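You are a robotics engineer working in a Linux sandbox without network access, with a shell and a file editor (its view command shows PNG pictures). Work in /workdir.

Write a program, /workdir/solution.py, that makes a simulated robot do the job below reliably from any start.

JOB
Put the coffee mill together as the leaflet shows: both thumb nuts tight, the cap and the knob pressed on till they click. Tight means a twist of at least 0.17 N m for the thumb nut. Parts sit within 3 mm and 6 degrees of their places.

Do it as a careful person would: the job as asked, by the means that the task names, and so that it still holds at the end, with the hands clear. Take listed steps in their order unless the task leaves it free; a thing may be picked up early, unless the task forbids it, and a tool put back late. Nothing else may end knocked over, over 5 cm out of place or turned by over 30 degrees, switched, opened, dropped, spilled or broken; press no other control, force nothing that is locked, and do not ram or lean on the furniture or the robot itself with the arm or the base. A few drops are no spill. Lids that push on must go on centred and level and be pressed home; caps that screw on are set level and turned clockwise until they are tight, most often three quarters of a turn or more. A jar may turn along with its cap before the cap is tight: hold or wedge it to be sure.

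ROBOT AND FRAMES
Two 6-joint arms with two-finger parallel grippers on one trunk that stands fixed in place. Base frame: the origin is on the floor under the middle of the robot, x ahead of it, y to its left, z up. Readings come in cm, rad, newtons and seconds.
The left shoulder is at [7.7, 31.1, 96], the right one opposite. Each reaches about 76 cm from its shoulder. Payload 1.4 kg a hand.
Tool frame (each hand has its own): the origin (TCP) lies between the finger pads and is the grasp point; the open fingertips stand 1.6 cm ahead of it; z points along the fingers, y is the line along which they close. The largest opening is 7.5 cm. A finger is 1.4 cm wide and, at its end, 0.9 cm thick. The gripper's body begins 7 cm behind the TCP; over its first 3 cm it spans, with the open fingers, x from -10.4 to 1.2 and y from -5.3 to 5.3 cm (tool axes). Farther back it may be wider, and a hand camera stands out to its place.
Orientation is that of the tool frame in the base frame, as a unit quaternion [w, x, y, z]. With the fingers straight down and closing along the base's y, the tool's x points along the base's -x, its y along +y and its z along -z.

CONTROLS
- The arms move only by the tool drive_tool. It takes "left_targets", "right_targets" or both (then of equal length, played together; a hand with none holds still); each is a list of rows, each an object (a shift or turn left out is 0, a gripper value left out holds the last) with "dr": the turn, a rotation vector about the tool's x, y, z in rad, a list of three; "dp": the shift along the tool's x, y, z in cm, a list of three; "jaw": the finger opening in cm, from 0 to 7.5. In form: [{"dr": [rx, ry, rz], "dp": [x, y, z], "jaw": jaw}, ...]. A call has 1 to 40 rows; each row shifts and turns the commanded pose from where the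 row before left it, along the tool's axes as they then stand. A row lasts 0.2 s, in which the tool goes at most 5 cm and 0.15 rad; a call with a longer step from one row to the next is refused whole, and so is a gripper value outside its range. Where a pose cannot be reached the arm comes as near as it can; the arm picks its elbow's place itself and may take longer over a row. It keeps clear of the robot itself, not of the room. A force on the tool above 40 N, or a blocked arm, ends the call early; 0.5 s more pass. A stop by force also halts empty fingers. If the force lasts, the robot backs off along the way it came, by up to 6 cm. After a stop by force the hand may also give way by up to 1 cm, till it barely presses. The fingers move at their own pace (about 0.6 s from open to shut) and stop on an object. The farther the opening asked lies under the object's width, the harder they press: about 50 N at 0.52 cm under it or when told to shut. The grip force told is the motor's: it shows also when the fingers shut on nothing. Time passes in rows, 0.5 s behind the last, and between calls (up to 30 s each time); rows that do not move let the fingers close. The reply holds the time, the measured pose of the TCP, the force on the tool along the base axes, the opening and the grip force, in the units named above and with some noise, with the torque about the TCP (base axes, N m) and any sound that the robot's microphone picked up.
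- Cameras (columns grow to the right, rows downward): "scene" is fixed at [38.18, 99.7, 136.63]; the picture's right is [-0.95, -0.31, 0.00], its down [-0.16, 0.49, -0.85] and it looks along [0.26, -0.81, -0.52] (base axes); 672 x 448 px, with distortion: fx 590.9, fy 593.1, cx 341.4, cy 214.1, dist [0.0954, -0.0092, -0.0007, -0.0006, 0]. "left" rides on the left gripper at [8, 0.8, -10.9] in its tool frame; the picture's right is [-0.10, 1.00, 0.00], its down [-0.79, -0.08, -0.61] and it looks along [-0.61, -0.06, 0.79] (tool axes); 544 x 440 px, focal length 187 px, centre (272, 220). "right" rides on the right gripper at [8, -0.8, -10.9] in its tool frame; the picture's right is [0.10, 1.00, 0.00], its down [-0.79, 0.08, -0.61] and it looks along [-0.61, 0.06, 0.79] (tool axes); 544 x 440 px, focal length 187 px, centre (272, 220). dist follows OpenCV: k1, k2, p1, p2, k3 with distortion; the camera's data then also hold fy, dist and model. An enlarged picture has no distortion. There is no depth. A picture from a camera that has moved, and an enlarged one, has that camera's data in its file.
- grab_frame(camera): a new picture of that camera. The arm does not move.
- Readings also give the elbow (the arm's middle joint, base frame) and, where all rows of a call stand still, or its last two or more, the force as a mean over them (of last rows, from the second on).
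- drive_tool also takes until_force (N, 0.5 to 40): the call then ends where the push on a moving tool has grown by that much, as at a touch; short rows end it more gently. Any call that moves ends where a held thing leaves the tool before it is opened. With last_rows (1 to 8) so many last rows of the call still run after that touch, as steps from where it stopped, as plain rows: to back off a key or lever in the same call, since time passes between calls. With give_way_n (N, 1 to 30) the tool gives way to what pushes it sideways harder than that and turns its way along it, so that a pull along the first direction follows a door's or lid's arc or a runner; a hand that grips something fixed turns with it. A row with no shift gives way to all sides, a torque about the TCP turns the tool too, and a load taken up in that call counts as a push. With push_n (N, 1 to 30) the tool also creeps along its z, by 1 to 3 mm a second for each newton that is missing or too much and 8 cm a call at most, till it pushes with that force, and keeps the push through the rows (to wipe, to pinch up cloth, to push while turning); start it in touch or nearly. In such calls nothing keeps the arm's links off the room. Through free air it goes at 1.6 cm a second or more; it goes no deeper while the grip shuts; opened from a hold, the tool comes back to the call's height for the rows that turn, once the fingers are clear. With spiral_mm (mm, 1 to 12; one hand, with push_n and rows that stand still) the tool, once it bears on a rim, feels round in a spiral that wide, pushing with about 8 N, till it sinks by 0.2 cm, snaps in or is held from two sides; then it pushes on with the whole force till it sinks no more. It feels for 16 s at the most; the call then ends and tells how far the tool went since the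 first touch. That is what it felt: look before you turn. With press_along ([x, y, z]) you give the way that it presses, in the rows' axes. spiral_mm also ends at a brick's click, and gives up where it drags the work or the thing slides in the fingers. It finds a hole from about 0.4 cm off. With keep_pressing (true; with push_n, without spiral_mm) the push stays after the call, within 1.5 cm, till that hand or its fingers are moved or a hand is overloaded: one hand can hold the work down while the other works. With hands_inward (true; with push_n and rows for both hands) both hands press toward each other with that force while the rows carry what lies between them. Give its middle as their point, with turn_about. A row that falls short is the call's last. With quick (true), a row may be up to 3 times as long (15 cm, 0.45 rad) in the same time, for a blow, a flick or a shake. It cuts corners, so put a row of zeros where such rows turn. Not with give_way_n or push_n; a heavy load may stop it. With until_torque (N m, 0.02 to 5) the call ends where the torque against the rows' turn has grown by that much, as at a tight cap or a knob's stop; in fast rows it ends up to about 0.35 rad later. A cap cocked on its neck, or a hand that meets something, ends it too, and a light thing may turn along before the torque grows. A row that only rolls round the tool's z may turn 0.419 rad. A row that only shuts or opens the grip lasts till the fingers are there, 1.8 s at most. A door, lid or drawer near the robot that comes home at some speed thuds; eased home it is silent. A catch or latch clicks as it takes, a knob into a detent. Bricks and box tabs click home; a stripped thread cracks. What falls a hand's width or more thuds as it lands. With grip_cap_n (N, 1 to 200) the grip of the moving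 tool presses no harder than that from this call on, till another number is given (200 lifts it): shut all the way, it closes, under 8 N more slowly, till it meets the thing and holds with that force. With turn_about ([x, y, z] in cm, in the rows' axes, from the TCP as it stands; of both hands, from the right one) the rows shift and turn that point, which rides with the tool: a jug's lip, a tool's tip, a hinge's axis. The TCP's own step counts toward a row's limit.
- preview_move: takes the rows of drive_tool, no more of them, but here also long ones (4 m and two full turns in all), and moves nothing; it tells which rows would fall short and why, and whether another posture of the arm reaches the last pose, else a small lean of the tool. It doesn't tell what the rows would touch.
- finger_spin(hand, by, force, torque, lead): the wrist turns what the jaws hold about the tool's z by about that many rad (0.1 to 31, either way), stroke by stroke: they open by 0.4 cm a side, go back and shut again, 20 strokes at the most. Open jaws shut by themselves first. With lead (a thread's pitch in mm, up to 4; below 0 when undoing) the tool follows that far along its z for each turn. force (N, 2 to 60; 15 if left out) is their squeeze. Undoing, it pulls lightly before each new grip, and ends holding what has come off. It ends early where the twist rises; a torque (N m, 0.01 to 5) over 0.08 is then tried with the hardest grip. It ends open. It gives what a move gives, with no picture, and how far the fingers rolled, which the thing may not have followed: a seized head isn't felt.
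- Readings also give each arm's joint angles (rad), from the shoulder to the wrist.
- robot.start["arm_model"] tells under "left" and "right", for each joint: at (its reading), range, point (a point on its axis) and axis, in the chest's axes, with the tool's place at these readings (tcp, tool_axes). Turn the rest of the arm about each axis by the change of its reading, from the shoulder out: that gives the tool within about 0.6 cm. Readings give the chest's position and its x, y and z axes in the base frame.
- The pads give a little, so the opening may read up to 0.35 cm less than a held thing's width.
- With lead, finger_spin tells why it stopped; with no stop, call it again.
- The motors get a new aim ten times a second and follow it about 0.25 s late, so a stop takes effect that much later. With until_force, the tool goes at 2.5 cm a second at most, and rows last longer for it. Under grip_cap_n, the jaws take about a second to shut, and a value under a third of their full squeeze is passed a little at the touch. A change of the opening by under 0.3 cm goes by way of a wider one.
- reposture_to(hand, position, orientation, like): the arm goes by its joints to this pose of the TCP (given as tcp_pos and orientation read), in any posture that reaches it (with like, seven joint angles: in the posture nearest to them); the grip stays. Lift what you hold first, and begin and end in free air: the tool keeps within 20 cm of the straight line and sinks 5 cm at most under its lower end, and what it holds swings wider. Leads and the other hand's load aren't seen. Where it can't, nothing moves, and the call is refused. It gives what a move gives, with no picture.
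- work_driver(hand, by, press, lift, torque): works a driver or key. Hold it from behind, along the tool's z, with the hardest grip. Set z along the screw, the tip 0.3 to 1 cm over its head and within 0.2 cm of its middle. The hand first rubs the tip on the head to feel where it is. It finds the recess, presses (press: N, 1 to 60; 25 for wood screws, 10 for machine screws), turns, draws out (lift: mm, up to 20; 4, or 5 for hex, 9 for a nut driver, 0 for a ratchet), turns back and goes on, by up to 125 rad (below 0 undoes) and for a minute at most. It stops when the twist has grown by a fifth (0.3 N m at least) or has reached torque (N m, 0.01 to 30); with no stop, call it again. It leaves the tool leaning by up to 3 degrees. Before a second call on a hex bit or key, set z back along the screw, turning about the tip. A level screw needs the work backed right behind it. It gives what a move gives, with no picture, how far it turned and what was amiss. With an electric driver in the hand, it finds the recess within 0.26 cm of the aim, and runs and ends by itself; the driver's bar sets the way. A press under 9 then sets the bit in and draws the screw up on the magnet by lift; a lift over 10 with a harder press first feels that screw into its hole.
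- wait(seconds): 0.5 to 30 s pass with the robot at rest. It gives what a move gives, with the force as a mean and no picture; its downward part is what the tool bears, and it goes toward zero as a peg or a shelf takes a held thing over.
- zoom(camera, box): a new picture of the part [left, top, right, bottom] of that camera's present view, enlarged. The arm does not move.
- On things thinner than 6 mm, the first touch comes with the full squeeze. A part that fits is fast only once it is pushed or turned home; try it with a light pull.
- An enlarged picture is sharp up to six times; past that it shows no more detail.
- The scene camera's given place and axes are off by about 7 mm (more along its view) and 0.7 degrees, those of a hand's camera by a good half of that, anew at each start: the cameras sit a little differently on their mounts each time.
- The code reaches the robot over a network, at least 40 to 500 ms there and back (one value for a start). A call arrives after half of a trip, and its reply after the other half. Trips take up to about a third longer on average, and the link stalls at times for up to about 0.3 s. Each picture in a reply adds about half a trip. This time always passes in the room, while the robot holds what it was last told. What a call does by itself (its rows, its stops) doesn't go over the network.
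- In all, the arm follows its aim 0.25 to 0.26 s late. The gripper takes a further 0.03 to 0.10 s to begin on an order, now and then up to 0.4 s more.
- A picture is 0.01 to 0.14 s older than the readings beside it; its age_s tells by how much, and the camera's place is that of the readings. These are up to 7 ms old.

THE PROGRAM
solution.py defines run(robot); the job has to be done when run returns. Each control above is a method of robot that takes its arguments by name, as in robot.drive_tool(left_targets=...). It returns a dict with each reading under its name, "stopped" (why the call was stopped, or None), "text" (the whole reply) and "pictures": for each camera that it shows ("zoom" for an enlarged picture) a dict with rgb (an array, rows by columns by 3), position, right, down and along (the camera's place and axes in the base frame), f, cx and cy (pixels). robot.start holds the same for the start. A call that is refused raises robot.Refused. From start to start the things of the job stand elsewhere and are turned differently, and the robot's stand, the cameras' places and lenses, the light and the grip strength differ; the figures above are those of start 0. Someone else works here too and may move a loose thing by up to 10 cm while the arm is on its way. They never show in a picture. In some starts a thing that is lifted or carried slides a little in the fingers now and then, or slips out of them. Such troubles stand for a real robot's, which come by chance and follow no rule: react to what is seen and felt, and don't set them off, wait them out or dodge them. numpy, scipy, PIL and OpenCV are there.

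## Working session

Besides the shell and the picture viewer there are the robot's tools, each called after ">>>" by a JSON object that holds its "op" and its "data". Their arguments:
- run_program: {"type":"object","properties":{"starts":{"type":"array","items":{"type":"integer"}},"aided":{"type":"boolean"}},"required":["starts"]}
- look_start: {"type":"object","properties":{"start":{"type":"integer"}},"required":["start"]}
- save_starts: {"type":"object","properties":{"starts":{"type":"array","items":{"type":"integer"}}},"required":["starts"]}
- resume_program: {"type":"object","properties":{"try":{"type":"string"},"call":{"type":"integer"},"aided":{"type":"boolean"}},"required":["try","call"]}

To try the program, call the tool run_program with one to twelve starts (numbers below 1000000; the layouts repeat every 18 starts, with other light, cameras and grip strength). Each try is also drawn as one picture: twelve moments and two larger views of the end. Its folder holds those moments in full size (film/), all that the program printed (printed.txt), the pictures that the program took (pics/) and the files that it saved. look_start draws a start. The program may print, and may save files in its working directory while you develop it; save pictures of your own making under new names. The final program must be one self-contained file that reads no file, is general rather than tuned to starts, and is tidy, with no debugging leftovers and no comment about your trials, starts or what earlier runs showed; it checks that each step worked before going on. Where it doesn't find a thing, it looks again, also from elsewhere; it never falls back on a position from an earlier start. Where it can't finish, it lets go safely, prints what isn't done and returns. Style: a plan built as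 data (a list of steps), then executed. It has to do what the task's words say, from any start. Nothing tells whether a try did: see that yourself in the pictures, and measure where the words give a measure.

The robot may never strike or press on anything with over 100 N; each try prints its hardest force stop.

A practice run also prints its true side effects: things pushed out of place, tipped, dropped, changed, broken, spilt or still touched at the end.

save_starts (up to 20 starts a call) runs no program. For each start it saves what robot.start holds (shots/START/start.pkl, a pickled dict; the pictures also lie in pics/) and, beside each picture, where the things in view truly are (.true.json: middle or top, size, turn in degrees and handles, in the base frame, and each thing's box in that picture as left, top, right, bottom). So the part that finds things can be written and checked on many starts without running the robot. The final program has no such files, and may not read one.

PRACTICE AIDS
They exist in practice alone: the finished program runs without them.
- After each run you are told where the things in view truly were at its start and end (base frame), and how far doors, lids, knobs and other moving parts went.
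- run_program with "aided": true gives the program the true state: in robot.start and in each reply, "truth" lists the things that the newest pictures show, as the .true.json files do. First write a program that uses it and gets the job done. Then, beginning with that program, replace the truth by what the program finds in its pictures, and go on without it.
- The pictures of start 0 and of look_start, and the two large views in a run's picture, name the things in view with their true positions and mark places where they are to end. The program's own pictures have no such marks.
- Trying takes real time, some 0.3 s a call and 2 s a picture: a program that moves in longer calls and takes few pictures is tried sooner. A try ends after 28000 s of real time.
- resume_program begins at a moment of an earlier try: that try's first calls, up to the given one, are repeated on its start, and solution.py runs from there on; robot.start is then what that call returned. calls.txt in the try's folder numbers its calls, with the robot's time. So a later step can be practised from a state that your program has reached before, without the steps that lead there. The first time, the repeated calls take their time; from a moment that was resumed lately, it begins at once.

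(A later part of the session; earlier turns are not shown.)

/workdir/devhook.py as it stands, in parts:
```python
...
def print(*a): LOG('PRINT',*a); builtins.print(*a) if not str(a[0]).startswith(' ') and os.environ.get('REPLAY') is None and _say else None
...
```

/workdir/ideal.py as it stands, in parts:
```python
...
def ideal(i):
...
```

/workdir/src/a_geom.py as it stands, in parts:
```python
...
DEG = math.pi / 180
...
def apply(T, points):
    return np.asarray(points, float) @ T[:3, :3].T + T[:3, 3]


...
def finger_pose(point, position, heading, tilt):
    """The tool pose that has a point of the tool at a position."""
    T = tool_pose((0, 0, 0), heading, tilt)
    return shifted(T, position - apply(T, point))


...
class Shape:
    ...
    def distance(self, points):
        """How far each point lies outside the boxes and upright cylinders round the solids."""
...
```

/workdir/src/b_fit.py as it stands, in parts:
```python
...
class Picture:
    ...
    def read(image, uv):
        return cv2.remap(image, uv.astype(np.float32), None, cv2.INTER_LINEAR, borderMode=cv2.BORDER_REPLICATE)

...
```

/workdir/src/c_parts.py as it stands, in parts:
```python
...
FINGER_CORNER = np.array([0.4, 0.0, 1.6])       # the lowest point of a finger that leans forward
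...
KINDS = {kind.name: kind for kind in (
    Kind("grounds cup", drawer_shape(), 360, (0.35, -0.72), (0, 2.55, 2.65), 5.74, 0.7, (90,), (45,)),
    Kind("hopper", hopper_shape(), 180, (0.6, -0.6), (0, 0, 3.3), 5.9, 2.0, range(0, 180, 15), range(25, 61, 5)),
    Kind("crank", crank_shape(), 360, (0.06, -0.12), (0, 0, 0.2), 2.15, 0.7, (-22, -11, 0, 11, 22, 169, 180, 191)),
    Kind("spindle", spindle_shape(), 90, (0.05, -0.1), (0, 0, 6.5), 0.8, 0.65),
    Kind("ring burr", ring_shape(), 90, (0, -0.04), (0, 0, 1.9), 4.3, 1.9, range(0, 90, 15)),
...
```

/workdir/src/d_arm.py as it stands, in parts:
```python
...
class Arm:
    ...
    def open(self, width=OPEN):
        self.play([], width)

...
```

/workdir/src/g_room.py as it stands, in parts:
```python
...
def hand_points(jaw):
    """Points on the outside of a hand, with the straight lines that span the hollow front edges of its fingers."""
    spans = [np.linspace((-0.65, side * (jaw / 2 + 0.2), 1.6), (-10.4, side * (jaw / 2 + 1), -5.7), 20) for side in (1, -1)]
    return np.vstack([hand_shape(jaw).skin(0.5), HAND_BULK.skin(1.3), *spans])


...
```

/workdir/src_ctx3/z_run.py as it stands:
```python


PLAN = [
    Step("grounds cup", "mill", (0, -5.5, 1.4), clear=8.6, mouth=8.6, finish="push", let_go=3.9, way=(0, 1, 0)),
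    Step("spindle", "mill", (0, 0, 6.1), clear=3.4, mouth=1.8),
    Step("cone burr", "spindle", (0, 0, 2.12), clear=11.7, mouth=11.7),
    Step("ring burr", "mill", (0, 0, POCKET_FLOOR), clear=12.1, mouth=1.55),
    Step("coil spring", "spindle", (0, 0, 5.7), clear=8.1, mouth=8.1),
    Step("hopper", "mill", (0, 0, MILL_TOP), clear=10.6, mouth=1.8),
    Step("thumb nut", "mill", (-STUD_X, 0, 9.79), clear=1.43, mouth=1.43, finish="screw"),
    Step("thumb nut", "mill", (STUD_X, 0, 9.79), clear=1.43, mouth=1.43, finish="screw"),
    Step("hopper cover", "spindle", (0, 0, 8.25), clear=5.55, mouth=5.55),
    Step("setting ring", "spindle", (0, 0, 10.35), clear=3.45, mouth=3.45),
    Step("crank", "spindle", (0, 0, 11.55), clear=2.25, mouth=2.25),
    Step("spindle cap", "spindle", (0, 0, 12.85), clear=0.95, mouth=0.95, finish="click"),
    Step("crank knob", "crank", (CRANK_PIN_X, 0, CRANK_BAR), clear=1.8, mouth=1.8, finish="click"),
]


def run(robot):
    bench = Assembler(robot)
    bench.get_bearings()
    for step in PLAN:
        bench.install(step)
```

```bash
cd /workdir; cat src/k_steps.py src/z_run.py; cat build.py devhook.py devmore.py
```

```text
# ---------------------------------------------------------------- the kinds of step

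PITCH = 0.08            # of the studs' thread
TURNING_JAW = 3.15      # the opening with which the fingers swing back round a nut
TIGHT = 0.17            # N m
TWIST_OF_JOINTS = 0.07  # what the joints' friction adds to the twist that is read


class Assembler(Fitter):
    """Each public method is a kind of step. It checks its work, and may be called again after trouble."""

    def fit(self, seat):
        """Puts a part on as far as it slides."""
        part = self.part_in(seat)
        if not part or any(arm.held for arm in self.arms) or not self.within(part, seat, seat.loose):
            arm = self.bring(seat)
            part = arm.held
            if part.kind.period and seat.guide == "spindle":
                self.square_up(arm, seat)
            self.release(arm)
            self.confirm(arm, part, seat, seat.loose)
        if part.name == "spindle":
            part.T = self.at(seat, 0) @ pose(turn=wrap(yaw_of(inv(self.at(seat, 0)) @ part.T), math.pi / 2))
        if not seat.loose:
            part.attach(self.guide(seat))

    def push_home(self, seat):
        """Pushes the grounds cup in by its knob, with shut fingers."""
        self.fit(seat)
        part, way = self.part_in(seat), self.way(seat)
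        home = finger_pose(FINGER_NOSE, apply(self.at(seat, 0), (0, -2.67, 1.6)), yaw_of(self.at(seat, 0)) + math.pi / 2, 44 * DEG)
        out = self.distance(part, seat)
        arm = max(self.arms, key=lambda hand: self.comfort(hand, [home, shifted(home, -way * (out + 2))], 0.4, []))
        self.travel(arm, shifted(home, -way * (out + 2)), 0.4)
        self.orient(arm)
        arm.settle(shifted(home, -way * (out + 1)), 0.2, 0.4, 2, arm.T[:3, 3], way)
        part.T = self.at(seat, self.feed(arm, home, way, 5))
        arm.move(shifted(arm.T, -3 * way + 3 * UP), jaw=OPEN)
        self.confirm(arm, part, seat, 0)
        part.attach(self.mill)

    def press_on(self, seat):
        """Puts a part on its pin and presses harder and harder till it clicks."""
        part = self.part_in(seat)
        if not (part and part.clicked):
            arm = self.bring(seat)
            part, start = arm.held, arm.T
            for force in range(6, 25, 3):
                arm.follow([start] * 2, free=False, push=-force * UP)
                LOG('press', force, self.distance(part, seat), G(gap_between(start, arm.T, part.place)), arm.force)
                if part.clicked or self.distance(part, seat) < -1.2:
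                    break
            arm.relax()
            if not part.clicked:
                raise Trouble(f"the {part.name} did not click")
        for arm in self.arms:
            if arm.held:
                self.square_up(arm, seat)
                self.release(arm)
        self.confirm(self.nearest_arm(part), part, seat, 0)
        part.attach(self.guide(seat))

    def nearest_arm(self, part):
        return min(self.arms, key=lambda arm: norm(arm.T[:3, 3] - part.place))

    def square_up(self, arm, seat):
        """Leads the spindle, by the part in hand, till it stands upright and square to the mill, the crank along it."""
        spindle = self.mounted("spindle")
        pointer = spindle if seat.part == "cone burr" else self.mounted("crank")
        for _ in range(3):
            self.sight(arm, seat)
            error = wrap(yaw_of(self.mill.T) - yaw_of(pointer.world)) * (seat.part != "spindle cap")
            middle = apply(spindle.world, UP * (arm.held.place - spindle.place))
            aside = (self.mill.place - middle) * (1, 1, 0)
            LOG('square', error / DEG, aside)
            if abs(error) < (4 if pointer is spindle else 1.5) * DEG and norm(aside) < 0.16:
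                return
            arm.move(shifted(turned(arm.T, error * UP, middle), aside), step=0.4, free=False)
            self.straighten()
            spindle.T = spindle.T @ pose(turn=error)

    def tighten(self, seat):
        """Runs a nut down with a light grip, stroke by stroke, then turns it with a firm one till it is tight."""
        self.fit(seat)
        nut = self.part_in(seat)
        holds = [shifted(nut.kind.hold(0, tilt), (0.4, 0, 0)) for tilt in (45, 52, 60)]
        strokes = [(arm, hold, *self.stroke(arm, self.at(seat, seat.loose)[:3, 3], hold, TURNING_JAW, self.obstacles(nut)))
                   for arm in self.arms for hold in holds]
        arm, hold, high, low = max(strokes, key=lambda s: min(s[2] - s[3], 106 * DEG) + 0.3 * lean_of(s[1]))
        if high - low < 20 * DEG:
            raise Trouble("no hand has room to turn the thumb nut")
        spare = max(0.0, high - low - 94 * DEG) / 2
        high, low = high - spare, low + spare
        LOG('stroke', arm.side, 180 - lean_of(hold) / DEG, high / DEG, low / DEG)

        def tool(heading):
            return pose(self.at(seat, self.distance(nut, seat))[:3, 3], heading) @ hold

        def swing(end, rate=0.14, **options):
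            start = heading_of(arm.T)
            headings = start + (end - start) * eased(int(abs(end - start) / rate) + 1)
            arm.follow([tool(heading) for heading in headings], free=False, **options)
            if arm.jaw < nut.kind.width - 0.6 or norm(gap_between(arm.T, tool(end), nut.place)[:3]) > 1.0:
                raise Trouble("the fingers came off the thumb nut")

        def run_down(count):
            for _ in range(count):
                swing(high, jaw=TURNING_JAW, jaw_first=True)
                try:
                    swing(low, jaw=0, jaw_first=True, grip_cap_n=12, push=-1.5 * UP)
                except Slipped:
                    return True
                nut.T = shifted(nut.T, -UP * PITCH * (high - low) / (2 * math.pi))
                LOG('  run', round(arm.twist(nut.place), 2), arm.jaw, arm.force, G(gap_between(tool(low), arm.T, nut.place))[:3])
                if arm.twist(nut.place) > 0.15:
                    return True
            return False

        def pull_tight():
            swing(high, jaw=TURNING_JAW, jaw_first=True)
            with contextlib.suppress(Slipped):
                arm.shut(36)
            twists = []
            for heading in np.arange(high - 6 * DEG, low, -6 * DEG):
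                try:
                    swing(heading, 0.04)
                except Slipped:
                    LOG('slipped')
                twists.append(arm.twist(nut.place) - TWIST_OF_JOINTS)
                if sum(twist > TIGHT for twist in twists) > 4 or twists[-1] > 0.5:
                    break
            LOG('  firm', np.array(twists))
            return sum(twist > TIGHT for twist in twists) > 1

        middle = (high + low) / 2
        self.make_way(arm, [tool(high), tool(middle), tool(low)])
        nut.T = pose(nut.place, middle)
        self.reach_for(arm, nut, hold, TURNING_JAW)
        for _ in range(16):
            count = int(np.clip((self.distance(nut, seat) - 0.05) / PITCH * 2 * math.pi / (high - low), 2, 8))
            stiff = run_down(count)
            self.gauge(arm, nut, seat)
            if (stiff or self.distance(nut, seat) < 0.06) and pull_tight() and self.distance(nut, seat) < 0.16 and pull_tight():
                break
        else:
            raise Trouble("the thumb nut does not get tight")
        arm.relax()
        swing(middle, jaw=TURNING_JAW, jaw_first=True)
        self.withdraw(arm)
        self.confirm(arm, nut, seat, 0)
        nut.attach(self.mill)

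    def gauge(self, arm, nut, seat):
        """Measures how high the nut between the fingers is, and where the hand is."""
        pictures = arm.picture(), arm.picture(nut.place + UP, 3.2)
        nut.T = self.at(seat, self.distance(nut, seat))
        priors = {arm.tool: arm.prior(), nut: (nut.T, spread([0.02, 0.02, 0.1], 0.5))}
        fit = Fit(list(itertools.product(pictures, (self.mill, nut))), priors, self.screens, 0.45)
        arm.learn(fit)
        LOG('gauge', self.distance(nut, seat), fit.match(nut))

    def recover(self, seat, trouble):
        """After trouble, gets the hands into a state from which the step can be tried again."""
        if "other arm" in str(trouble):
            self.berth += 2
        for arm in self.arms:
            part = arm.held
            if part and (isinstance(trouble, Slipped) or arm.jaw < part.kind.width - 0.6):
                self.release(arm)
                if norm((part.place - self.at(seat, 0)[:3, 3])[:2]) < 2 or part.seat:
                    self.confirm(arm, part, seat, seat.clear)
                else:
                    self.parts.remove(part)
            elif not part and arm.jaw < OPEN - 0.3:
                arm.open(min(arm.jaw + 0.8, OPEN))
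                self.withdraw(arm)

    def stand_down(self):
        """Lets go of anything that is still held, where it is safe, and takes the hands clear."""
        for arm in self.arms:
            with contextlib.suppress(*FAULTS):
                if arm.held and arm.held.seat:
                    self.release(arm)
                elif arm.held:
                    self.set_aside(arm)
            with contextlib.suppress(*FAULTS):
                self.rest(arm)


# ---------------------------------------------------------------- the plan

ATTEMPTS = 5


def build_plan():
    """The leaflet's pictures in their order, as (kind of step, seat)."""
    cup = Seat("grounds cup", "mill", (0, -5.5, 1.46), clear=8.6, mouth=8.6, loose=4.6, way=(0, 1, 0), nose=(0, 8.6, 1.8))
    nuts = [Seat("thumb nut", "mill", (x, 0, 9.85), clear=1.37, mouth=1.37, loose=0.62) for x in (-STUD_X, STUD_X)]
    return [
        ("fit", cup),
        ("push_home", cup),
        ("fit", Seat("spindle", "mill", (0, 0, 6.1), clear=3.4, mouth=1.8)),
        ("fit", Seat("cone burr", "spindle", (0, 0, 2.12), clear=11.7, mouth=11.7, rock=6)),
        ("fit", Seat("ring burr", "mill", (0, 0, POCKET_FLOOR), clear=12.1, mouth=1.55, rock=3)),
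        ("fit", Seat("coil spring", "spindle", (0, 0, 5.7), clear=8.1, mouth=8.1)),
        ("fit", Seat("hopper", "mill", (0, 0, MILL_TOP), clear=10.6, mouth=1.8, rock=1.5)),
        *[(action, nut) for nut in nuts for action in ("fit", "tighten")],
        ("fit", Seat("hopper cover", "spindle", (0, 0, 8.25), clear=5.55, mouth=5.55)),
        ("fit", Seat("setting ring", "spindle", (0, 0, 10.35), clear=3.45, mouth=3.45)),
        ("fit", Seat("crank", "spindle", (0, 0, 11.55), clear=2.25, mouth=2.25, rock=6)),
        ("press_on", Seat("spindle cap", "spindle", (0, 0, 12.85), clear=0.95, mouth=0.95, loose=0.25)),
        ("press_on", Seat("crank knob", "crank", (CRANK_PIN_X, 0, CRANK_BAR), clear=1.8, mouth=1.8, loose=0.25)),
    ]


def execute(bench, plan):
    """Does the steps in their order, each in a few attempts at most; tells those that are not done."""
    for number, (action, seat) in enumerate(plan):
        for _ in range(ATTEMPTS):
            try:
                getattr(bench, action)(seat)
                break
            except FAULTS as trouble:
                print(f"{action} {seat.part}: {trouble}")
                with contextlib.suppress(*FAULTS):
                    bench.recover(seat, trouble)
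        else:
            return plan[number:]
    return []


def run(robot):
    bench, plan = Assembler(robot), build_plan()
    try:
        bench.get_bearings()
        plan = execute(bench, plan)
    except FAULTS as trouble:
        print(trouble)
    bench.stand_down()
    print("Not done: " + ", ".join(f"{action} {seat.part}" for action, seat in plan) if plan else "The mill is put together.")
import glob,sys
src=''.join(open(f).read() for f in sorted(glob.glob('/workdir/src/*.py')))
if len(sys.argv)>1:
    src+='\n\nDEV_ARGS=%r\n'%(sys.argv[2:],)+open('/workdir/devhook.py').read()
open('/workdir/solution.py','w').write(src)
# ======== dev hooks
import pickle, time, sys, os, traceback, builtins
np.set_printoptions(precision=2,suppress=True,linewidth=200)
_log=open('log.txt','w'); _calls=[0]; _clock=[0.]
def LOG(*a): builtins.print(f'[{_calls[0]} {_clock[0]:.0f}s]',*a,file=_log,flush=True)
def print(*a): LOG('PRINT',*a); builtins.print(*a) if not str(a[0]).startswith(' ') and os.environ.get('REPLAY') is None and _say else None
_say=True
class Proxy:
    def __init__(s,robot):
        s._r=robot; s.start=robot.start; s.Refused=robot.Refused; s._f=open('replies.pkl','wb') if not isinstance(robot,Replay) else None
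        s._keep('start',{},robot.start)
    def _keep(s,name,kw,r):
        if not s._f: return
        r=dict(r); r['pictures']={k:{**v,'rgb':cv2.imencode('.png',v['rgb'],[cv2.IMWRITE_PNG_COMPRESSION,1])[1]} for k,v in r.get('pictures',{}).items()}
        pickle.dump((name,kw,r),s._f); s._f.flush()
    def __getattr__(s,name):
        def call(**kw):
            r=getattr(s._r,name)(**kw); _calls[0]+=1; _clock[0]=r.get('clock',_clock[0]); s._keep(name,kw,r)
            extra=[l for l in r.get('text','').split('\n') if not l.startswith(('left_','right_','clock','chest','left joints','right joints')) and l.strip()]
            if name=='drive_tool' and (extra or r.get('stopped')): LOG('   TEXT',extra,r.get('stopped'))
            return r
        return call
class Replay:
    class Refused(Exception): pass
        s.f=open(path,'rb'); s.start=s.next()[2]
    def next(s):
        name,kw,r=pickle.load(s.f)
        for v in r['pictures'].values(): v['rgb']=cv2.imdecode(v['rgb'],1)
        return name,kw,r
    def __getattr__(s,name):
        def call(**kw):
            n,_,r=s.next()
            if n!=name: raise SystemExit(f'replay diverged at {_calls[0]}: wanted {name}, had {n}')
            return r
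        return call
def overlay(outlines,name,flip=True):
    pics=[]
    for o in outlines:
        if o.picture not in pics: pics.append(o.picture)
    ims=[]
    for p in pics:
        im=(255*np.clip(p.rgb[:,:,::-1]/max(60,np.quantile(p.rgb[::4,::4],.995)),0,1)**.65).astype(np.uint8).copy()
        for o in outlines:
            if o.picture is p:
                t=o.misfit(Fit.noise(o)+.3)[1]
                for (u,v),tt in zip(o.project()[1],t): cv2.circle(im,(int(u*16),int(v*16)),13,(0,255,0) if tt>.5 else (255,0,255),-1,cv2.LINE_AA,4)
        ims.append(im[::-1,::-1])
    if ims:
        os.makedirs('ov',exist_ok=True); cv2.imwrite(f'ov/{_calls[0]:04d}_{name.replace(" ","_")}.jpg',np.hstack(ims),[cv2.IMWRITE_JPEG_QUALITY,88])
_last={}
_fit_init=Fit.__init__
def _fi(s,*a,**k): _fit_init(s,*a,**k); _last['fit']=s
Fit.__init__=_fi
def hook(cls,name,after):
    if not hasattr(cls,name): return
    f=getattr(cls,name)
    def g(s,*a,**k):
        t=time.process_time(); r=f(s,*a,**k); _last['cpu']=time.process_time()-t; after(s,r,*a,**k); return r
    setattr(cls,name,g)
_learn=Arm.learn
def _l(s,fit):
    before=s.prior()[0]; seen=s.T; _learn(s,fit); g=gap_between(before,seen)
    LOG('  learn',s.side,'surprise',g[:3],g[3:]/DEG,'rest',norm(gap_between(seen,s.T)[:3]).__round__(3),{b.name:round(fit.match(b),2) for b in fit.support})
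    overlay(fit.outlines,'learn_'+s.side) if 'ovl' in DEV_ARGS else None
Arm.learn=_l
hook(Arm,'play',lambda s,r,aims,*a,**k:LOG('   play',s.side,len(aims),'at',s.T[:3,3],'lag',s.lag/DEG,'sag',s.sag/DEG,'F',s.force,'jaw',s.jaw))
_settle=Arm.settle
def _s(s,target,side,ahead,turn,point,*a,**k):
    ride=apply(inv(s.T),point); n=_calls[0]; r=_settle(s,target,side,ahead,turn,point,*a,**k)
    LOG('  settle',r,_calls[0]-n,gap_between(s.T,target,apply(s.T,ride))*[1,1,1,57.3,57.3,57.3]); return r
Arm.settle=_s
hook(Bench,'place_camera',lambda s,r,arm:LOG('camera',arm.side,arm.camera.T[:3,3],round(_last['fit'].match(arm.fingers),2)))
hook(Bench,'find_part',lambda s,r,arm,kind,*a,**k:LOG('find',kind.name,None if r is None else r.place,'cpu %.1f'%_last['cpu']))
def _ex(s,r,arm,part,*a,**k):
    f=_last['fit']; 
    if not f.outlines: return
    p=f.outlines[-1].picture; pts=apply(part.world,part.kind.skin); pts=pts[~part.shape.hides(apply(inv(part.world),p.camera.place),part.kind.skin)]
    LOG('  examine',part.name,round(r,2),part.place,round(yaw_of(part.world)/DEG,1),'hue',np.median(hues(p.read(p.smooth,p.project(pts)[None])[0]),axis=0)); overlay(f.outlines,'examine_'+part.name)
hook(Bench,'examine',_ex)
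exec(open('/workdir/devmore.py').read())
_run=run
def run(robot):
    t=time.process_time()
    try: _run(Proxy(robot))
    except Exception: LOG(traceback.format_exc()); builtins.print(traceback.format_exc()[-130:])
    LOG('cpu',time.process_time()-t)
if __name__=='__main__' and os.environ.get('REPLAY'): run(Replay(os.environ['REPLAY']))
import types,io
def G(g): return np.r_[g[:3],g[3:]/DEG]
def _mod():
    m=types.ModuleType(__name__); m.__dict__.update(globals()); sys.modules[__name__]=m
_named={**{'k'+k:v for k,v in KINDS.items()},**{'s'+k:v.shape for k,v in KINDS.items()},**{k:v for k,v in globals().items() if isinstance(v,Shape)}}
class _P(pickle.Pickler):
    def persistent_id(s,o):
        if isinstance(o,Proxy): return 'robot'
        if isinstance(o,(Shape,Kind,Seat)): return next((k for k,v in _named.items() if v is o),None)
def save_state(bench,name):
    if __name__!='__main__': _mod()
    os.makedirs('st',exist_ok=True)
    for a in bench.arms:
        for k in ('rgb','smooth','gx','gy','maps'): a.lens.__dict__.pop(k,None)
    with open(f'st/{_calls[0]}.pkl','wb') as f: _P(f).dump(bench)
    LOG('STATE',name,_calls[0])
def load_state(path,robot=None):
    class U(pickle.Unpickler):
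        def persistent_load(s,k): return robot if k=='robot' else _named[k]
        def find_class(s,m,n): return globals()[n] if n in globals() and m in('<run_path>','__main__','solution') else super().find_class(m,n)
    b=U(open(path,'rb')).load()
    return b
def before(cls,name,f0):
    if not hasattr(cls,name): return
    f=getattr(cls,name)
    def g(s,*a,**k): f0(s,*a,**k); return f(s,*a,**k)
    setattr(cls,name,g)
_best=best_of
def best_of(*a,**k):
    r=_best(*a,**k); _last['fit']=r[1] or _last.get('fit'); return r
Part.clicked=False
PLAN=build_plan(); build_plan=lambda:PLAN
_named.update({'seat%d'%k:st[1] for k,st in enumerate(PLAN)})
def _pre(action):
    def f(s,seat):
        if sys._getframe(2).f_code.co_name not in ('execute','experiment'): return
        s.dev_step=[k for k,st in enumerate(PLAN) if st[0]==action and st[1] is seat][0]; save_state(s,seat.part); LOG('=== STEP',action,seat.part)
    return f
if 'quick' in DEV_ARGS:
    def _t(s,seat): s.part_in(seat).attach(s.mill)
    Assembler.tighten=_t
if 'soft' in DEV_ARGS:
    _tight=Assembler.tighten
    def _t(s,seat):
        try: _tight(s,seat)
        except Exception as e:
            LOG(traceback.format_exc()); print('soft: tighten failed: '+str(e)[:80]); s.recover(seat,e)
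    Assembler.tighten=_t
for _a in {a for a,_ in PLAN}: before(Assembler,_a,_pre(_a))
before(Handler,'grip',lambda s,part,g:LOG('pick',part.name,g.arm.side,'score %.2f'%g.score,'tilt %.0f'%(180-lean_of(g.hold)/DEG),'heads',np.array([heading_of(g.source@g.hold),heading_of(g.goal@g.hold)])/DEG))
hook(Planner,'route',lambda s,r,arm,*a:LOG(' route',arm.side,[T[:3,3].round().tolist() for T in r],'cpu %.1f'%_last['cpu']))
def inhand(arm):
    p=arm.held; T=inv(pose(arm.T[:3,3],heading_of(arm.T)))@p.world; c=apply(inv(pose(arm.T[:3,3],heading_of(arm.T))),apply(arm.T,FINGER_CORNER))
    return np.r_[apply(T,p.kind.grip)-c,T[:2,2]/DEG,yaw_of(T)/DEG]
def _ins(s,r,arm,*a,**k): LOG('  inspect',r,'inhand',inhand(arm)); overlay(_last['fit'].outlines,'inspect')
hook(Handler,'inspect',_ins)
def inmill(s,T): T=inv(s.mill.T)@T; return np.r_[T[:3,3],T[:2,2]/DEG,yaw_of(T)/DEG]
def _si(s,r,arm,step,*a,**k):
    f=_last['fit']; LOG('  sight',{b.name:[round(float(t.mean()),2) for t in v] for b,v in f.support.items()},'inhand',inhand(arm),'part',inmill(s,arm.held.world),'guide',inmill(s,s.guide(step).world)); overlay(f.outlines,'sight')
hook(Assembler,'sight',_si)
_feed=Fitter.feed
def _fd(arm,*a):
    r=_feed(arm,*a); LOG('  feed %.2f'%r,arm.force); return r
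Fitter.feed=staticmethod(_fd)
def _ch(s,r,arm,part,*a,**k): LOG('CHECK',part.name,r,round(s.distance(part,a[0]),2),round(_last['fit'].match(part),2),inmill(s,part.world)); overlay(_last['fit'].outlines,'check')
hook(Assembler,'locate',_ch)
_state=[a for a in DEV_ARGS if a.endswith('.pkl')]
if _state:
    def run(robot):
        bench=load_state(_state[0],robot); _calls[0]=int(os.path.basename(_state[0])[:-4])
        execute(bench,PLAN[bench.dev_step:])
_exp=[a for a in DEV_ARGS if a.endswith('.py')]
if _exp:
    exec(open(_exp[0]).read())
if _exp and _state:
    def run(robot):
        bench=load_state(_state[0],robot); _calls[0]=int(os.path.basename(_state[0])[:-4])
        experiment(bench,robot)
```

```bash
cd /workdir; sed -n '/def tighten/,/def gauge/p' src_ctx6/k_steps.py | head -60; grep -n "TURNING_JAW =" src_ctx6/*.py; grep -n '"thumb nut"\|"crank",' src_ctx6/c_parts.py -A1; cat dry.py; cat ideal.py; cat exp/fat.py
```

```text
    def tighten(self, seat):
        """Runs a nut down with a light grip, stroke by stroke, then turns it with a firm one till it is tight."""
        self.fit(seat)
        nut = self.part_in(seat)
        strokes = [(arm, tilt, *self.stroke(arm, nut, tilt, TURNING_JAW)) for arm in self.arms for tilt in (45, 52, 60)]
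        arm, tilt, high, low = max(strokes, key=lambda s: min(s[2] - s[3], 106 * DEG) - 0.3 * s[1] * DEG)
        spare = max(0.0, high - low - 94 * DEG) / 2
        high, low, hold = high - spare, low + spare, nut.kind.hold(0, tilt)
        LOG('stroke', arm.side, tilt, high / DEG, low / DEG)

        def tool(heading):
            return pose(self.at(seat, self.distance(nut, seat))[:3, 3], heading) @ hold

        def swing(end, rate=0.14, **options):
            start = heading_of(arm.T)
            headings = start + (end - start) * eased(int(abs(end - start) / rate) + 1)
            arm.follow([tool(heading) for heading in headings], free=False, **options)

        def run_down(count):
            for _ in range(count):
                swing(high, jaw=TURNING_JAW, jaw_first=True)
                try:
                    swing(low, jaw=0, jaw_first=True, grip_cap_n=12, push=-1.5 * UP)
                except Slipped:
                    return True
                nut.T = shifted(nut.T, -UP * PITCH * (high - low) / (2 * math.pi))
                LOG('  run', round(arm.twist(nut.place), 2), arm.jaw, arm.force, G(gap_between(tool(low), arm.T, nut.place))[:3])
                if arm.twist(nut.place) > 0.15:
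                    return True
            return False

        def pull_tight():
            swing(high, jaw=TURNING_JAW, jaw_first=True)
            arm.shut(36)
            twists = []
            for heading in np.arange(high - 6 * DEG, low, -6 * DEG):
                try:
                    swing(heading, 0.04)
                except Slipped:
                    LOG('slipped')
                twists.append(arm.twist(nut.place) - TWIST_OF_JOINTS)
                if sum(twist > TIGHT for twist in twists) > 4 or twists[-1] > 0.5:
                    break
            LOG('  firm', np.array(twists))
            return sum(twist > TIGHT for twist in twists) > 1

        middle = (high + low) / 2
        self.make_way(arm, [tool(high), tool(middle), tool(low)])
        nut.T = pose(nut.place, middle)
        self.reach_for(arm, nut, hold, TURNING_JAW)
        for _ in range(16):
            count = int(np.clip((self.distance(nut, seat) - 0.05) / PITCH * 2 * math.pi / (high - low), 2, 8))
            stiff = run_down(count)
            self.gauge(arm, nut, seat)
            if (stiff or self.distance(nut, seat) < 0.06) and pull_tight() and self.distance(nut, seat) < 0.16 and pull_tight():
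                break
        else:
            raise Trouble("the thumb nut does not get tight")
        arm.relax()
        swing(middle, jaw=TURNING_JAW, jaw_first=True)
src_ctx6/k_steps.py:6:TURNING_JAW = 3.15      # the opening with which the fingers swing back round a nut
132:    Kind("crank", crank_shape(), 360, (0.06, -0.12), (0, 0, 0.2), 2.15, 0.7, (-22, -11, 0, 11, 22, 158, 169, 180, 191, 202)),
133-    Kind("spindle", spindle_shape(), 90, (0.05, -0.1), (0, 0, 6.5), 0.8, 0.65),
--
141:    Kind("thumb nut", round_shape(((0.85, 0), (0.85, 0.56), (1.175, 0.56), (1.175, 1.59)), 0.32),
142-         0, (0.14, -0.7), (0, 0, 0.5), 2.35, 0.35, count=2),
# dry run of the whole plan with a perfect robot: tests planning only.  python dry.py LAYOUT [seed for moved parts]
exec(open('/workdir/ideal.py').read())
def LOG(*a): pass
def G(g): return g
stats={'rows':0,'rests':0,'blind':0,'mingap':99}
def follow(s,poses,jaw=None,free=True,push=(0,0,0),**o):
    for T in poses:
        q=s.joints_for(T,s.q)
        if q is None: raise Trouble(f'the {s.side} arm does not reach that far')
        s.q=s.aim=q; stats['rows']+=1
    stats['mingap']=min(stats['mingap'],s.gap_to_other(s.q))
    s.tool.T=s.calibration.predict(s.q)[0]
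    if jaw is not None: setjaw(s,jaw or 2.2)
    if s.held and s.held.seat: s.held.clicked=True
    return {'text':'click'}
def setjaw(s,j): s.jaw=j; s.fingers.shape=hand_shape(j)
Arm.follow=follow; Arm.relax=lambda s:None; Arm.open=lambda s,w=OPEN:setjaw(s,w)
Arm.settle=lambda s,T,*a,**k:bool(follow(s,[T]))
Arm.dip=lambda s,T,*a,**k:follow(s,[T])
Arm.picture=lambda *a,**k:None; Arm.learn=lambda *a:None; Arm.twist=lambda *a:.3
class Fit:
    def __init__(s,*a,**k): pass
_g=Handler.grip
def grip(s,part,g):
    Arm.shut=lambda a,f:(setjaw(a,part.kind.width),part.kind.width)[1]
    notes.append(f'{part.name[-6:]}:{g.arm.side[0]}{180-lean_of(g.hold)/DEG:.0f}({g.score:.1f})'); _g(s,part,g)
Handler.grip=grip
Bench.orient=lambda *a:None; Bench.examine=lambda *a:1; Handler.inspect=lambda *a:1; Fitter.sight=lambda *a:None
Assembler.gauge=lambda s,arm,nut,seat:setattr(nut,'T',s.at(seat,0))
def locate(s,arm,part,seat,far):
    if s.action!='fit': part.T=s.at(seat,0)
    return True
Fitter.locate=locate
def feed(arm,home,*a): follow(arm,[home]); return 0
Fitter.feed=staticmethod(feed)
_w=Planner.watch
def watch(s,arm,*work):
    _w(s,arm,*work); d=norm((arm.camera.place-s.mill.place)[:2])
    if arm.T[2,3]>99.9 and arm.T[0,3]<31: notes.append('BLIND')
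    elif d>36: notes.append('w%.0f'%d)
Planner.watch=watch
i=int(sys.argv[1]); b=ideal(i); notes=[]; t=time.process_time()
for arm in b.arms: follow(arm,[tool_pose((40,arm.base[1],100),0,.5)])
rng=np.random.default_rng(int(os.environ['MOVE'])) if 'MOVE' in os.environ else None
first,last=map(int,os.environ.get('STEPS','0,99').split(','))
assemble(b,first)
def displace(name):
    p=next(p for p in b.parts if p.name==name and not p.seat)
    for _ in range(200):
        a=rng.uniform(0,6.28); T=pose(b.on_floor(p.place+rng.uniform(3,10)*np.array([np.cos(a),np.sin(a),0]))[0],yaw_of(p.T)+rng.normal(0,.1))
        if b.room(p.kind.skin,[shifted(T,.1*UP)],b.obstacles(p))[:-1].min()>0.05 and b.room(p.kind.skin,[T],[o for o in b.solids if o is not p])[:-1].min()>1: p.T=T; return
try:
    for b.action,seat in PLAN[first:last]:
        if rng and b.action in('fit','press_on') and seat.part!='spindle' and rng.random()<.5: displace(seat.part); notes.append('*')
        getattr(b,b.action)(seat)
    b.stand_down(); res='ok'
except Trouble as e:
    res=f'FAIL {b.action} {seat.part}: {e}'; tb=sys.exc_info()[2]; names=[]
    while tb.tb_next: tb=tb.tb_next; names.append(tb.tb_frame.f_code.co_name)
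    L=tb.tb_frame.f_locals
    if 'nodes' in L:
        a=L['arm']; print(names,'nodes',[T[:3,3].round().tolist() for T in L['nodes']],'reached',L['reached'],'ends',[round(r,2) for _,r in L['ends']],'apart',L['apart'],'other',a.other.T[:3,3],'gap',a.gap_to_other(a.joints_for(L['goal'])),heading_of(a.T)/DEG,heading_of(L['goal'])/DEG)
        for T in (a.T,L['goal']): print({o.name:round(r,2) for o,r in zip(L['obstacles']+[Body('table')],b.room(L['points'],[T],L['obstacles'])[:,0]) if r<3})
print(i,res,'rows',stats['rows'],'gap %.1f'%stats['mingap'],'cpu %.0f'%(time.process_time()-t),' '.join(notes))
# offline bench built from the truth of a layout (no robot)
import glob,pickle,sys,types,time,os
_src=''.join(open(f).read() for f in sorted(glob.glob('/workdir/src/*.py')))
exec(compile(_src,'solution_src','exec'))
np.set_printoptions(precision=2,suppress=True,linewidth=200)
TRUTH=pickle.load(open('/workdir/truth0.pkl','rb'))
START=pickle.load(open('/workdir/shots/0/start.pkl','rb'))
NAMES={'mill spindle':'spindle','bean hopper':'hopper','mill crank':'crank'}
def ideal(i):
    b=Assembler(types.SimpleNamespace(start=START))
    for t in TRUTH[i]:
        n=NAMES.get(t['name'],t['name'])
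        if 'yaw' not in t: continue
        T=pose((*t['centre'][:2],t['foot_top_z'][0]),t['yaw']*DEG)
        if n=='coffee mill': b.mill=Body('mill',MILL,T)
        elif 'tray' in n: b.trays.append(Body('tray',TRAY,T))
        elif n in KINDS:
            k=KINDS[n]; b.add(Part(k,T@pose(-k.shape.middle*[1,1,0])))
    if len(b.trays)<2:
        cap=next(p for p in b.parts if p.name=='spindle cap'); T=cap.T@pose((-0.5,0,-0.5)); b.trays.append(Body('tray',TRAY,T))
    b.trays.sort(key=lambda t:-t.place[1])
    return b
PLAN=build_plan()
def assemble(b,upto):
    for action,seat in PLAN[:upto]:
        p=b.part_in(seat) or next(p for p in b.parts if p.name==seat.part and not p.seat)
        p.T=b.at(seat,seat.loose if action=='fit' else 0); p.seat=seat
def experiment(b,robot):
    arm=b.left; seat=PLAN[b.dev_step][1]; nut=b.part_in(seat)
    axis=b.at(seat,0)[:3,3].copy(); to_hopper=math.atan2(*(b.mill.place-axis)[1::-1])
    def tool(rel,tilt,height,deep=0.0):
        h=to_hopper+rel*DEG
        return finger_pose(FINGER_CORNER,np.r_[axis[:2],TABLE+height]+rot(UP*h)@[deep,0,0],h,tilt*DEG)
    def corner(): return apply(arm.T,FINGER_CORNER)
    nut.T=pose(nut.place,to_hopper+50*DEG)
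    b.reach_for(arm,nut,shifted(nut.kind.hold(0,60),(0,0,0.3)),3.15)
    def go(rel,tilt,height,deep=0.0,jaw=2.9):
        h0=(heading_of(arm.T)-to_hopper)/DEG; t0=180-lean_of(arm.T)/DEG
        n=int(max(abs(rel-h0),abs(tilt-t0))/6)+2
        arm.follow([tool(h0+(rel-h0)*s,t0+(tilt-t0)*s,11.3,deep) for s in eased(n)],jaw=jaw,jaw_first=True)
        b.gauge(arm,nut,seat)
        arm.settle(tool(rel,tilt,height,deep),0.08,0.08,1.5,corner())
    for tilt in (60,52,45):
        for rel in (60,75,90,105):
            if arm.joints_for(tool(rel,tilt,10.6)) is None or arm.joints_for(tool(rel,tilt,11.3)) is None: LOG('EXP unreachable',tilt,rel); continue
            for height in (10.65,):
                try:
                    go(rel,tilt,height)
                    c0=corner(); R=rot(UP*heading_of(arm.T)); out=[]
                    for jaw in (3.25,3.6,3.95,4.3,4.65,5.0,5.35):
                        arm.open(jaw); d=R.T@(corner()-c0); out.append('%.2f:%.2f'%(arm.jaw,d[1]))
                        if abs(d[1])>0.25: break
                    LOG('EXP open tilt',tilt,'rel',rel,'corner',R.T@(c0-np.r_[axis[:2],TABLE]),' '.join(out),d,R.T@arm.force)
                    arm.open(2.9)
                except Trouble as e: LOG('EXP trouble',e)
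    for tilt in (60,45):
        try:
            rel=65
            if arm.joints_for(tool(rel,tilt,10.6)) is None: rel=80
            go(rel,tilt,10.6,0.0,3.0)
            for k in range(9):
                arm.nudge(np.eye(6)[1]*0.13/abs(arm.jacobian(corner())[2,1])) if k<1 else arm.play([arm.aim+np.eye(6)[1]*0.17/abs(arm.jacobian(corner())[2,1])])
                LOG('EXP down tilt',tilt,rel,corner()-np.r_[axis[:2],TABLE],arm.force,arm.lag/DEG)
            b.gauge(arm,nut,seat); LOG('EXP final',corner()-np.r_[axis[:2],TABLE])
            p=robot.zoom(camera='right',box=[150,120,400,320])
            arm.move(shifted(arm.T,1.0*UP),free=False)
        except Trouble as e: LOG('EXP trouble',e)
    b.withdraw(arm)
    for k in range(3):
        T=arm.linkage.forward(arm.q)[0]; full=np.insert(arm.q,2,0.0); t=_clock[0]
        try:
            quat=Rotation.from_matrix(T[:3,:3]).as_quat()[[3,0,1,2]]
            r=robot.reposture_to(hand='left',position=T[:3,3].tolist(),orientation=quat.tolist(),like=full.tolist())
            q=arm.q.copy(); arm.take(r); arm.aim=q; LOG('EXP reposture',_clock[0]-t,(arm.q-q)/DEG,r['text'][:600])
        except robot.Refused as e: LOG('EXP refused',e)
        arm.move(shifted(arm.T,2*UP)); 
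```

```bash
cd /workdir; cat src/b_fit.py; cat ed.py lg.sh; ls runs | tail -30
```

```text
# ---------------------------------------------------------------- fitting shapes to pictures

def spread(shift, turn):
    """Information matrix for standard deviations of shift (cm) and turn (degrees) along a body's own axes."""
    return np.diag(np.r_[np.broadcast_to(shift, 3), np.broadcast_to(turn, 3) * DEG] ** -2.0)


class Body:
    """A pose in its parent's frame, or in the base frame, with an optional shape."""

    def __init__(self, name, shape=None, T=None, parent=None):
        self.name, self.shape, self.parent = name, shape, parent
        self.T = np.eye(4) if T is None else T

    def chain(self):
        return [self] + (self.parent.chain() if self.parent else [])

    @property
    def world(self):
        return self.parent.world @ self.T if self.parent else self.T

    @property
    def place(self):
        return self.world[:3, 3]

    def attach(self, parent):
        T = self.world
        self.parent, self.T = parent, inv(parent.world) @ T if parent else T


class Picture:
    """An undistorted picture taken by a camera body, with its colour gradients."""

    def __init__(self, data, camera):
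        self.camera, self.rgb, self.f = camera, data["rgb"], float(data["f"])
        self.centre = np.array([data["cx"] - 0.5, data["cy"] - 0.5])
        self.size = np.array(self.rgb.shape[1::-1])
        self.smooth = cv2.GaussianBlur(self.rgb.astype(np.float32), (0, 0), 0.8)
        self.gx = cv2.Sobel(self.smooth, -1, 1, 0, scale=1 / 8)
        self.gy = cv2.Sobel(self.smooth, -1, 0, 1, scale=1 / 8)
        self.grain = float(np.quantile(np.linalg.norm(self.gx[::3, ::3], axis=2), 0.3))
        self.maps = {}

    def pixels(self, local):
        return self.centre + self.f * local[..., :2] / np.maximum(local[..., 2:], 0.5)

    def project(self, points):
        return self.pixels(apply(inv(self.camera.world), points))

    def inside(self, uv, margin=3):
        return ((uv > margin) & (uv < self.size - 1 - margin)).all(-1)

    @staticmethod
    def read(image, uv):
        return cv2.remap(image, uv.astype(np.float32), None, cv2.INTER_LINEAR, borderMode=cv2.BORDER_REPLICATE)

    def strength(self, rise, brightness):
        ratio = np.maximum(rise, 0) / (1.2 * self.grain + 0.25 + 0.008 * brightness)
        return ratio ** 2 / (ratio ** 2 + 2)

    def crossings(self, uv, normals, width):
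        """The sharp edges along short lines through the points: their offsets and strengths."""
        steps = np.arange(-width - 3, width + 4)
        line = uv[:, None] + steps[:, None] * normals[:, None]
        side = 1.5 * normals[:, None, ::-1] * [1, -1]
        gx, gy = (sum(self.read(g, line + k * side) for k in (-1, 0, 1)) / 3 for g in (self.gx, self.gy))
        nx, ny = normals.T[:, :, None, None].astype(np.float32)
        across = np.linalg.norm(gx * nx + gy * ny, axis=2)
        along = np.linalg.norm(gy * nx - gx * ny, axis=2)[:, 3:-3]
        mid, before, after = across[:, 3:-3], across[:, 2:-4], across[:, 4:-2]
        rise = mid - np.minimum(across[:, :-6], across[:, 6:]) - 1.2 * along
        weight = self.strength(rise, self.read(self.smooth, line[:, 3:-3]).mean(2)) * ((mid >= before) & (mid > after))
        weight *= self.inside(line[:, 3:-3], 1) * (0.4 + 0.6 * mid / (mid.max(1, keepdims=True) + 1e-6))
        offset = steps[3:-3] + np.clip(0.5 * (before - after) / np.minimum(before - 2 * mid + after, -1e-6), -0.5, 0.5)
        best = np.argsort(-weight, axis=1)[:, :5]
        return np.take_along_axis(offset, best, 1), np.take_along_axis(weight, best, 1)

    def edge_maps(self, slack):
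        """For eight directions, how strong an edge lies within slack pixels of each pixel."""
        if not self.maps:
            xx, xy, yy = (self.gx ** 2).sum(2), (self.gx * self.gy).sum(2), (self.gy ** 2).sum(2)
            size = np.sqrt(xx + yy)
            rise = size - cv2.morphologyEx(size, cv2.MORPH_OPEN, np.ones((7, 7), np.uint8))
            strong = self.strength(0.7 * rise, self.smooth.mean(2))
            angle = np.arctan2(2 * xy, xx - yy)
            self.maps[0] = [(255 * strong * np.clip(4 * np.cos(angle - k * math.pi / 4) - 2.6, 0, 1)).astype(np.uint8)
                            for k in range(8)]
        if slack not in self.maps:
            disc = cv2.getStructuringElement(cv2.MORPH_ELLIPSE, (2 * slack + 1,) * 2)
            self.maps[slack] = [cv2.blur(cv2.dilate(layer, disc), (slack | 1,) * 2) for layer in self.maps[0]]
        return np.asarray(self.maps[slack])

    def near_edge(self, uv, radius):
        """Which of the pixels have a clear edge within the radius."""
        distance = cv2.distanceTransform((self.edge_maps(1).max(0) < 150).astype(np.uint8), cv2.DIST_L2, 3)
        return distance[tuple(np.clip(uv, 0, self.size - 1).astype(int).T[::-1])] < radius


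class Outline:
    """Points spread evenly over those edges of a body that a picture should show."""

    def __init__(self, picture, body, others=(), count=250):
        self.picture, self.body = picture, body
        shape, eye = body.shape, picture.camera.place
        view = inv(picture.camera.world) @ body.world
        ends = shape.points[shape.edges_from(inv(view)[:3, 3])]
        depths = apply(view, ends)[..., 2:]
        ends = ends + (ends[:, ::-1] - ends) * np.clip((4 - depths) / (np.abs(depths[:, ::-1] - depths) + 1e-9), 0, 1)
        uv = picture.pixels(apply(view, ends))
        lengths = np.linalg.norm(uv[:, 1] - uv[:, 0], axis=1) * (depths > 4).any(1)[:, 0]
        lengths *= ((uv.max(1) > 0) & (uv.min(1) < picture.size)).all(1)
        total = np.cumsum(lengths) + 1e-9
        marks = np.arange(0.5, total[-1], max(2.5, total[-1] / (4 * count)))
        which = np.searchsorted(total, marks)
        a, b = ends[which, 0], ends[which, 1]
        points = a + ((total[which] - marks) / lengths[which])[:, None] * (b - a)
        keep = np.flatnonzero(picture.inside(picture.pixels(apply(view, points))))
        for other in [body] + [o for o in others if o is not body]:
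            if len(keep):
                back = inv(other.world)
                keep = keep[~other.shape.hides(apply(back, eye), apply(back @ body.world, points[keep]))]
        if len(keep) > count:
            keep = keep[np.linspace(0, len(keep) - 1, count).astype(int)]
        self.points = points[keep]
        self.tangents = ((b - a) / np.linalg.norm(b - a, axis=1, keepdims=True))[keep]

    def __len__(self):
        return len(self.points)

    def project(self):
        view = inv(self.picture.camera.world) @ self.body.world
        local = apply(view, self.points)
        uv = self.picture.pixels(local)
        run = self.picture.pixels(local + 0.01 * self.tangents @ view[:3, :3].T) - uv
        return local, uv, run[:, ::-1] * [1, -1] / (np.linalg.norm(run, axis=1, keepdims=True) + 1e-12)

    def search(self, width):
        local, self.uv, self.normals = self.project()
        self.scale = self.picture.f / max(float(np.median(local[:, 2])), 2.0)
        self.width = int(np.clip(width * self.scale, 3, 40))
        self.offsets, self.weights = self.picture.crossings(self.uv, self.normals, self.width)

    def misfit(self, sigma):
        """Per point, the softly chosen distance to an edge in pixels and the trust in it."""
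        self.local, uv, _ = self.project()
        gaps = self.offsets - ((uv - self.uv) * self.normals).sum(1, keepdims=True)
        likely = self.weights * np.exp(-0.5 * (gaps / sigma) ** 2)
        total = likely.sum(1)
        return (likely * gaps).sum(1) / (total + 1e-9), total / (total + 0.15)

    def pull(self):
        """How each point's pixel distance changes with its position in the base frame."""
        depth = np.maximum(self.local[:, 2:], 0.5)
        back = -(self.normals * self.local[:, :2]).sum(1, keepdims=True) / depth
        return self.picture.f / depth * np.c_[self.normals, back] @ self.picture.camera.world[:3, :3].T

    def jacobian(self, free):
        pull, points = self.pull(), apply(self.body.world, self.points)
        J = np.zeros((len(self), 6 * len(free)))
        for k, body in enumerate(free):
            sign = (body in self.body.chain()) - (body in self.picture.camera.chain())
            if sign:
                T = body.world
                J[:, 6 * k:6 * k + 6] = sign * np.c_[pull @ T[:3, :3], np.cross(points - T[:3, 3], pull) @ T[:3, :3]]
        return J

    def scores(self, shifts, slack):
        """Edge support for the body under each shift (base frame), with slack in cm."""
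        local, _, normals = self.project()
        picture = self.picture
        maps = picture.edge_maps(int(np.clip(round(slack * picture.f / np.median(local[:, 2])), 1, 12)))
        layer = np.round(np.arctan2(normals[:, 1], normals[:, 0]) * 8 / math.pi).astype(int) % 8
        moves = (shifts @ picture.camera.world[:3, :3]).astype(np.float32)
        uv = picture.pixels(local.astype(np.float32) + moves[:, None])
        u, v = np.clip(uv + 0.5, 0, picture.size - 1).astype(int).transpose(2, 0, 1)
        return (maps[layer, v, u] * picture.inside(uv, 1)).mean(1) / 255


class Fit:
    """Moves the free bodies until the edges of the seen ones match the pictures.

    views: (picture, body) pairs; priors: body -> (expected pose, information matrix);
    width: how far the edges may be off at first, in cm.
    """

    def __init__(self, views, priors, others=(), width=0.3):
        self.free = list(priors)
        self.covariance = np.linalg.inv(self.prior(priors)[0])
        for band in [w for w in (width, width / 3) if w > 0.1] + [0.06]:
            self.outlines = [o for o in (Outline(picture, body, others) for picture, body in views) if len(o) > 5]
            for outline in self.outlines:
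                outline.search(band)
            for share in (0.5, 0.5, 0.35, 0.25, 0.18, 0.12):
                self.step(priors, share)
        self.support = {}
        for outline in self.outlines:
            trust = outline.misfit(self.noise(outline) + 0.3)[1]
            self.support.setdefault(outline.body, []).append(trust)

    @staticmethod
    def noise(outline):
        return math.hypot(0.5, 0.012 * outline.scale)

    def prior(self, priors):
        H, g = np.zeros((6 * len(self.free),) * 2), np.zeros(6 * len(self.free))
        for k, body in enumerate(self.free):
            expected, information = priors[body]
            part = slice(6 * k, 6 * k + 6)
            H[part, part], g[part] = information, information @ to_twist(inv(body.T) @ expected)
        return H, g

    def step(self, priors, share):
        H, g = self.prior(priors)
        for outline in self.outlines:
            sigma = max(share * outline.width, self.noise(outline))
            gaps, trust = outline.misfit(sigma)
            J = outline.jacobian(self.free)
            weights = trust / sigma ** 2 * min(0.5, 40 / len(outline))
            H += J.T @ (J * weights[:, None])
            g += J.T @ (gaps * weights)
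        self.covariance = np.linalg.inv(H)
        for body, change in zip(self.free, (self.covariance @ g).reshape(-1, 6)):
            body.T = body.T @ from_twist(change)

    def match(self, *bodies):
        """The share of the bodies' visible edges that were found, from 0 to about 0.85."""
        trust = np.concatenate([[]] + [trust for body in bodies for trust in self.support.get(body, [])])
        return float(trust.mean()) if len(trust) > 15 else 0.0

    def information(self, body):
        k = 6 * self.free.index(body)
        return np.linalg.inv(self.covariance[k:k + 6, k:k + 6])


def best_of(body, starts, attempt, riders=()):
    """Tries a fit from each first pose of a body, and leaves it and the riders as the best one has them.

    attempt gives a score and a fit; so does this.
    """
    bodies, results = [body, *riders], []
    first = [rider.T for rider in riders]
    for start in starts:
        for each, T in zip(bodies, [start] + first):
            each.T = T
        results.append((*attempt(), [each.T for each in bodies]))
    score, fit, poses = max(results, key=lambda result: result[0], default=(0.0, None, [body.T] + first))
    for each, T in zip(bodies, poses):
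        each.T = T
    return score, fit
def sub(p,a,b,n=1):
    p='/workdir/src/'+p; s=open(p).read(); assert s.count(a)>=1,(p,a); open(p,'w').write(s.replace(a,b) if n==0 else s.replace(a,b,n))
def cut(p,a,b,new):
    p='/workdir/src/'+p; s=open(p).read(); i=s.index(a); j=s.index(b,i) if b else len(s); open(p,'w').write(s[:i]+new+s[j:])
#!/bin/bash
# lg.sh run from to
awk -v a=$2 -v b=$3 '{n=substr($1,2)+0; if($1~/^\[/) c=n; if(c>=a&&c<=b) print}' /workdir/runs/$1/log.txt | grep -v -E "${4:-zzzz}" | sed -E 's/ +/ /g; s/\[ /[/g; s/ \]/]/g' | cut -c1-${W:-210}
022_start19
022_start22
022_start26
022_start31
023_start19
024_start19
024_start31
024_start38
024_start39
024_start41
024_start42
024_start43
024_start45
024_start46
024_start47
024_start48
024_start53
025_start24
025_start25
025_start31
025_start32
025_start42
025_start43
025_start54
025_start55
025_start56
025_start58
025_start63
025_start70
026_start25
```

```bash
cd /workdir; export OMP_NUM_THREADS=1; cat > /tmp/fatfit.py <<'E'
exec(open('/workdir/ideal.py').read())
data={(60,60):3.95,(60,75):3.9,(60,90):2.9,(52,60):3.4,(52,75):3.45,(52,90):2.76,(45,60):3.13,(45,75):2.9,(45,90):2.58}
hop=KINDS['hopper'].shape
def finger(t0,t1,z0,w,far1):
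    u=np.linspace(0,1,40)[:,None]; v=np.linspace(0,1,30)[None]
    z=z0+(-5.4-z0)*u+0*v; near=w+(0.57-w)*u; far=-w+(far1+w)*u
    x=near+(far-near)*v; y=t0+(t1-t0)*u+0*v
    return np.c_[x.ravel(),y.ravel(),z.ravel()]
def true_dist(p):
    r=np.hypot(p[:,0],p[:,1]); z=p[:,2]
    R=np.interp(z,[0,1.65,3.3,5.49],[2.62,2.62,2.95,2.95])
    return np.hypot(np.maximum(r-R,0),np.maximum(z-5.49,0))+np.minimum(r-R,0)*(z<5.49)
def touch(f,tilt,rel,dist=true_dist):
    T=finger_pose(FINGER_CORNER,np.array([-6,0,10.6-9.45]),rel*DEG,tilt*DEG)
    for jaw in np.arange(1.5,7,0.02):
        P=np.vstack([f+[0,jaw/2,0],(f+[0,jaw/2,0])*[1,-1,1]])
        if dist(apply(T,P)).min()<0: return jaw
    return 7
res=[]
for t0,t1,z0,w,far1 in itertools.product((0.3,0.6,0.9,1.1),(2.0,2.53,3.0),(1.6,1.9),(0.7,),(-7.04,-8,-9,-10)):
    f=finger(t0,t1,z0,w,far1); e=np.array([touch(f,*k)-v for k,v in data.items()]); res.append((np.sqrt((e**2).mean()),(t0,t1,z0,w,far1),e))
for r in sorted(res,key=lambda r:r[0])[:8]: print(round(r[0],2),r[1],r[2])
for k,v in data.items():
    T=finger_pose(FINGER_CORNER,np.array([-6,0,10.6-9.45]),k[1]*DEG,k[0]*DEG); print(k,'present model room',hop.distance(apply(T,hand_points(v))).min().round(2))
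E
time python /tmp/fatfit.py
```

```text
0.39 (0.9, 2.53, 1.9, 0.7, -10) [ 0.81 -0.4   0.22  0.04 -0.41  0.14 -0.51 -0.08  0.18]
0.4 (1.1, 2.0, 1.9, 0.7, -10) [ 0.61 -0.38  0.38  0.1  -0.35  0.4  -0.47  0.04  0.48]
0.42 (1.1, 2.53, 1.9, 0.7, -9) [ 0.65 -0.56 -0.04  0.18 -0.59 -0.06 -0.59 -0.34 -0.04]
0.43 (0.9, 2.53, 1.9, 0.7, -9) [ 1.01 -0.28  0.22  0.46 -0.33  0.16 -0.33 -0.08  0.16]
0.43 (1.1, 2.0, 1.9, 0.7, -9) [ 0.79 -0.26  0.38  0.52 -0.27  0.4  -0.25  0.04  0.5 ]
0.45 (1.1, 2.53, 1.9, 0.7, -8) [ 0.91 -0.4  -0.02  0.62 -0.51 -0.06 -0.27 -0.32 -0.02]
0.45 (0.6, 3.0, 1.9, 0.7, -10) [ 1.21 -0.24  0.16  0.18 -0.29  0.04 -0.39 -0.04  0.02]
0.47 (1.1, 2.53, 1.9, 0.7, -10) [ 0.47 -0.68 -0.02 -0.24 -0.69 -0.08 -0.79 -0.34 -0.02]
(60, 60) present model room 0.71
(60, 75) present model room 0.71
(60, 90) present model room 0.71
(52, 60) present model room 0.72
(52, 75) present model room 0.72
(52, 90) present model room 0.72
(45, 60) present model room 0.69
(45, 75) present model room 0.73
(45, 90) present model room 0.73
real	0m39.667s
user	0m38.998s
sys	0m0.145s
```

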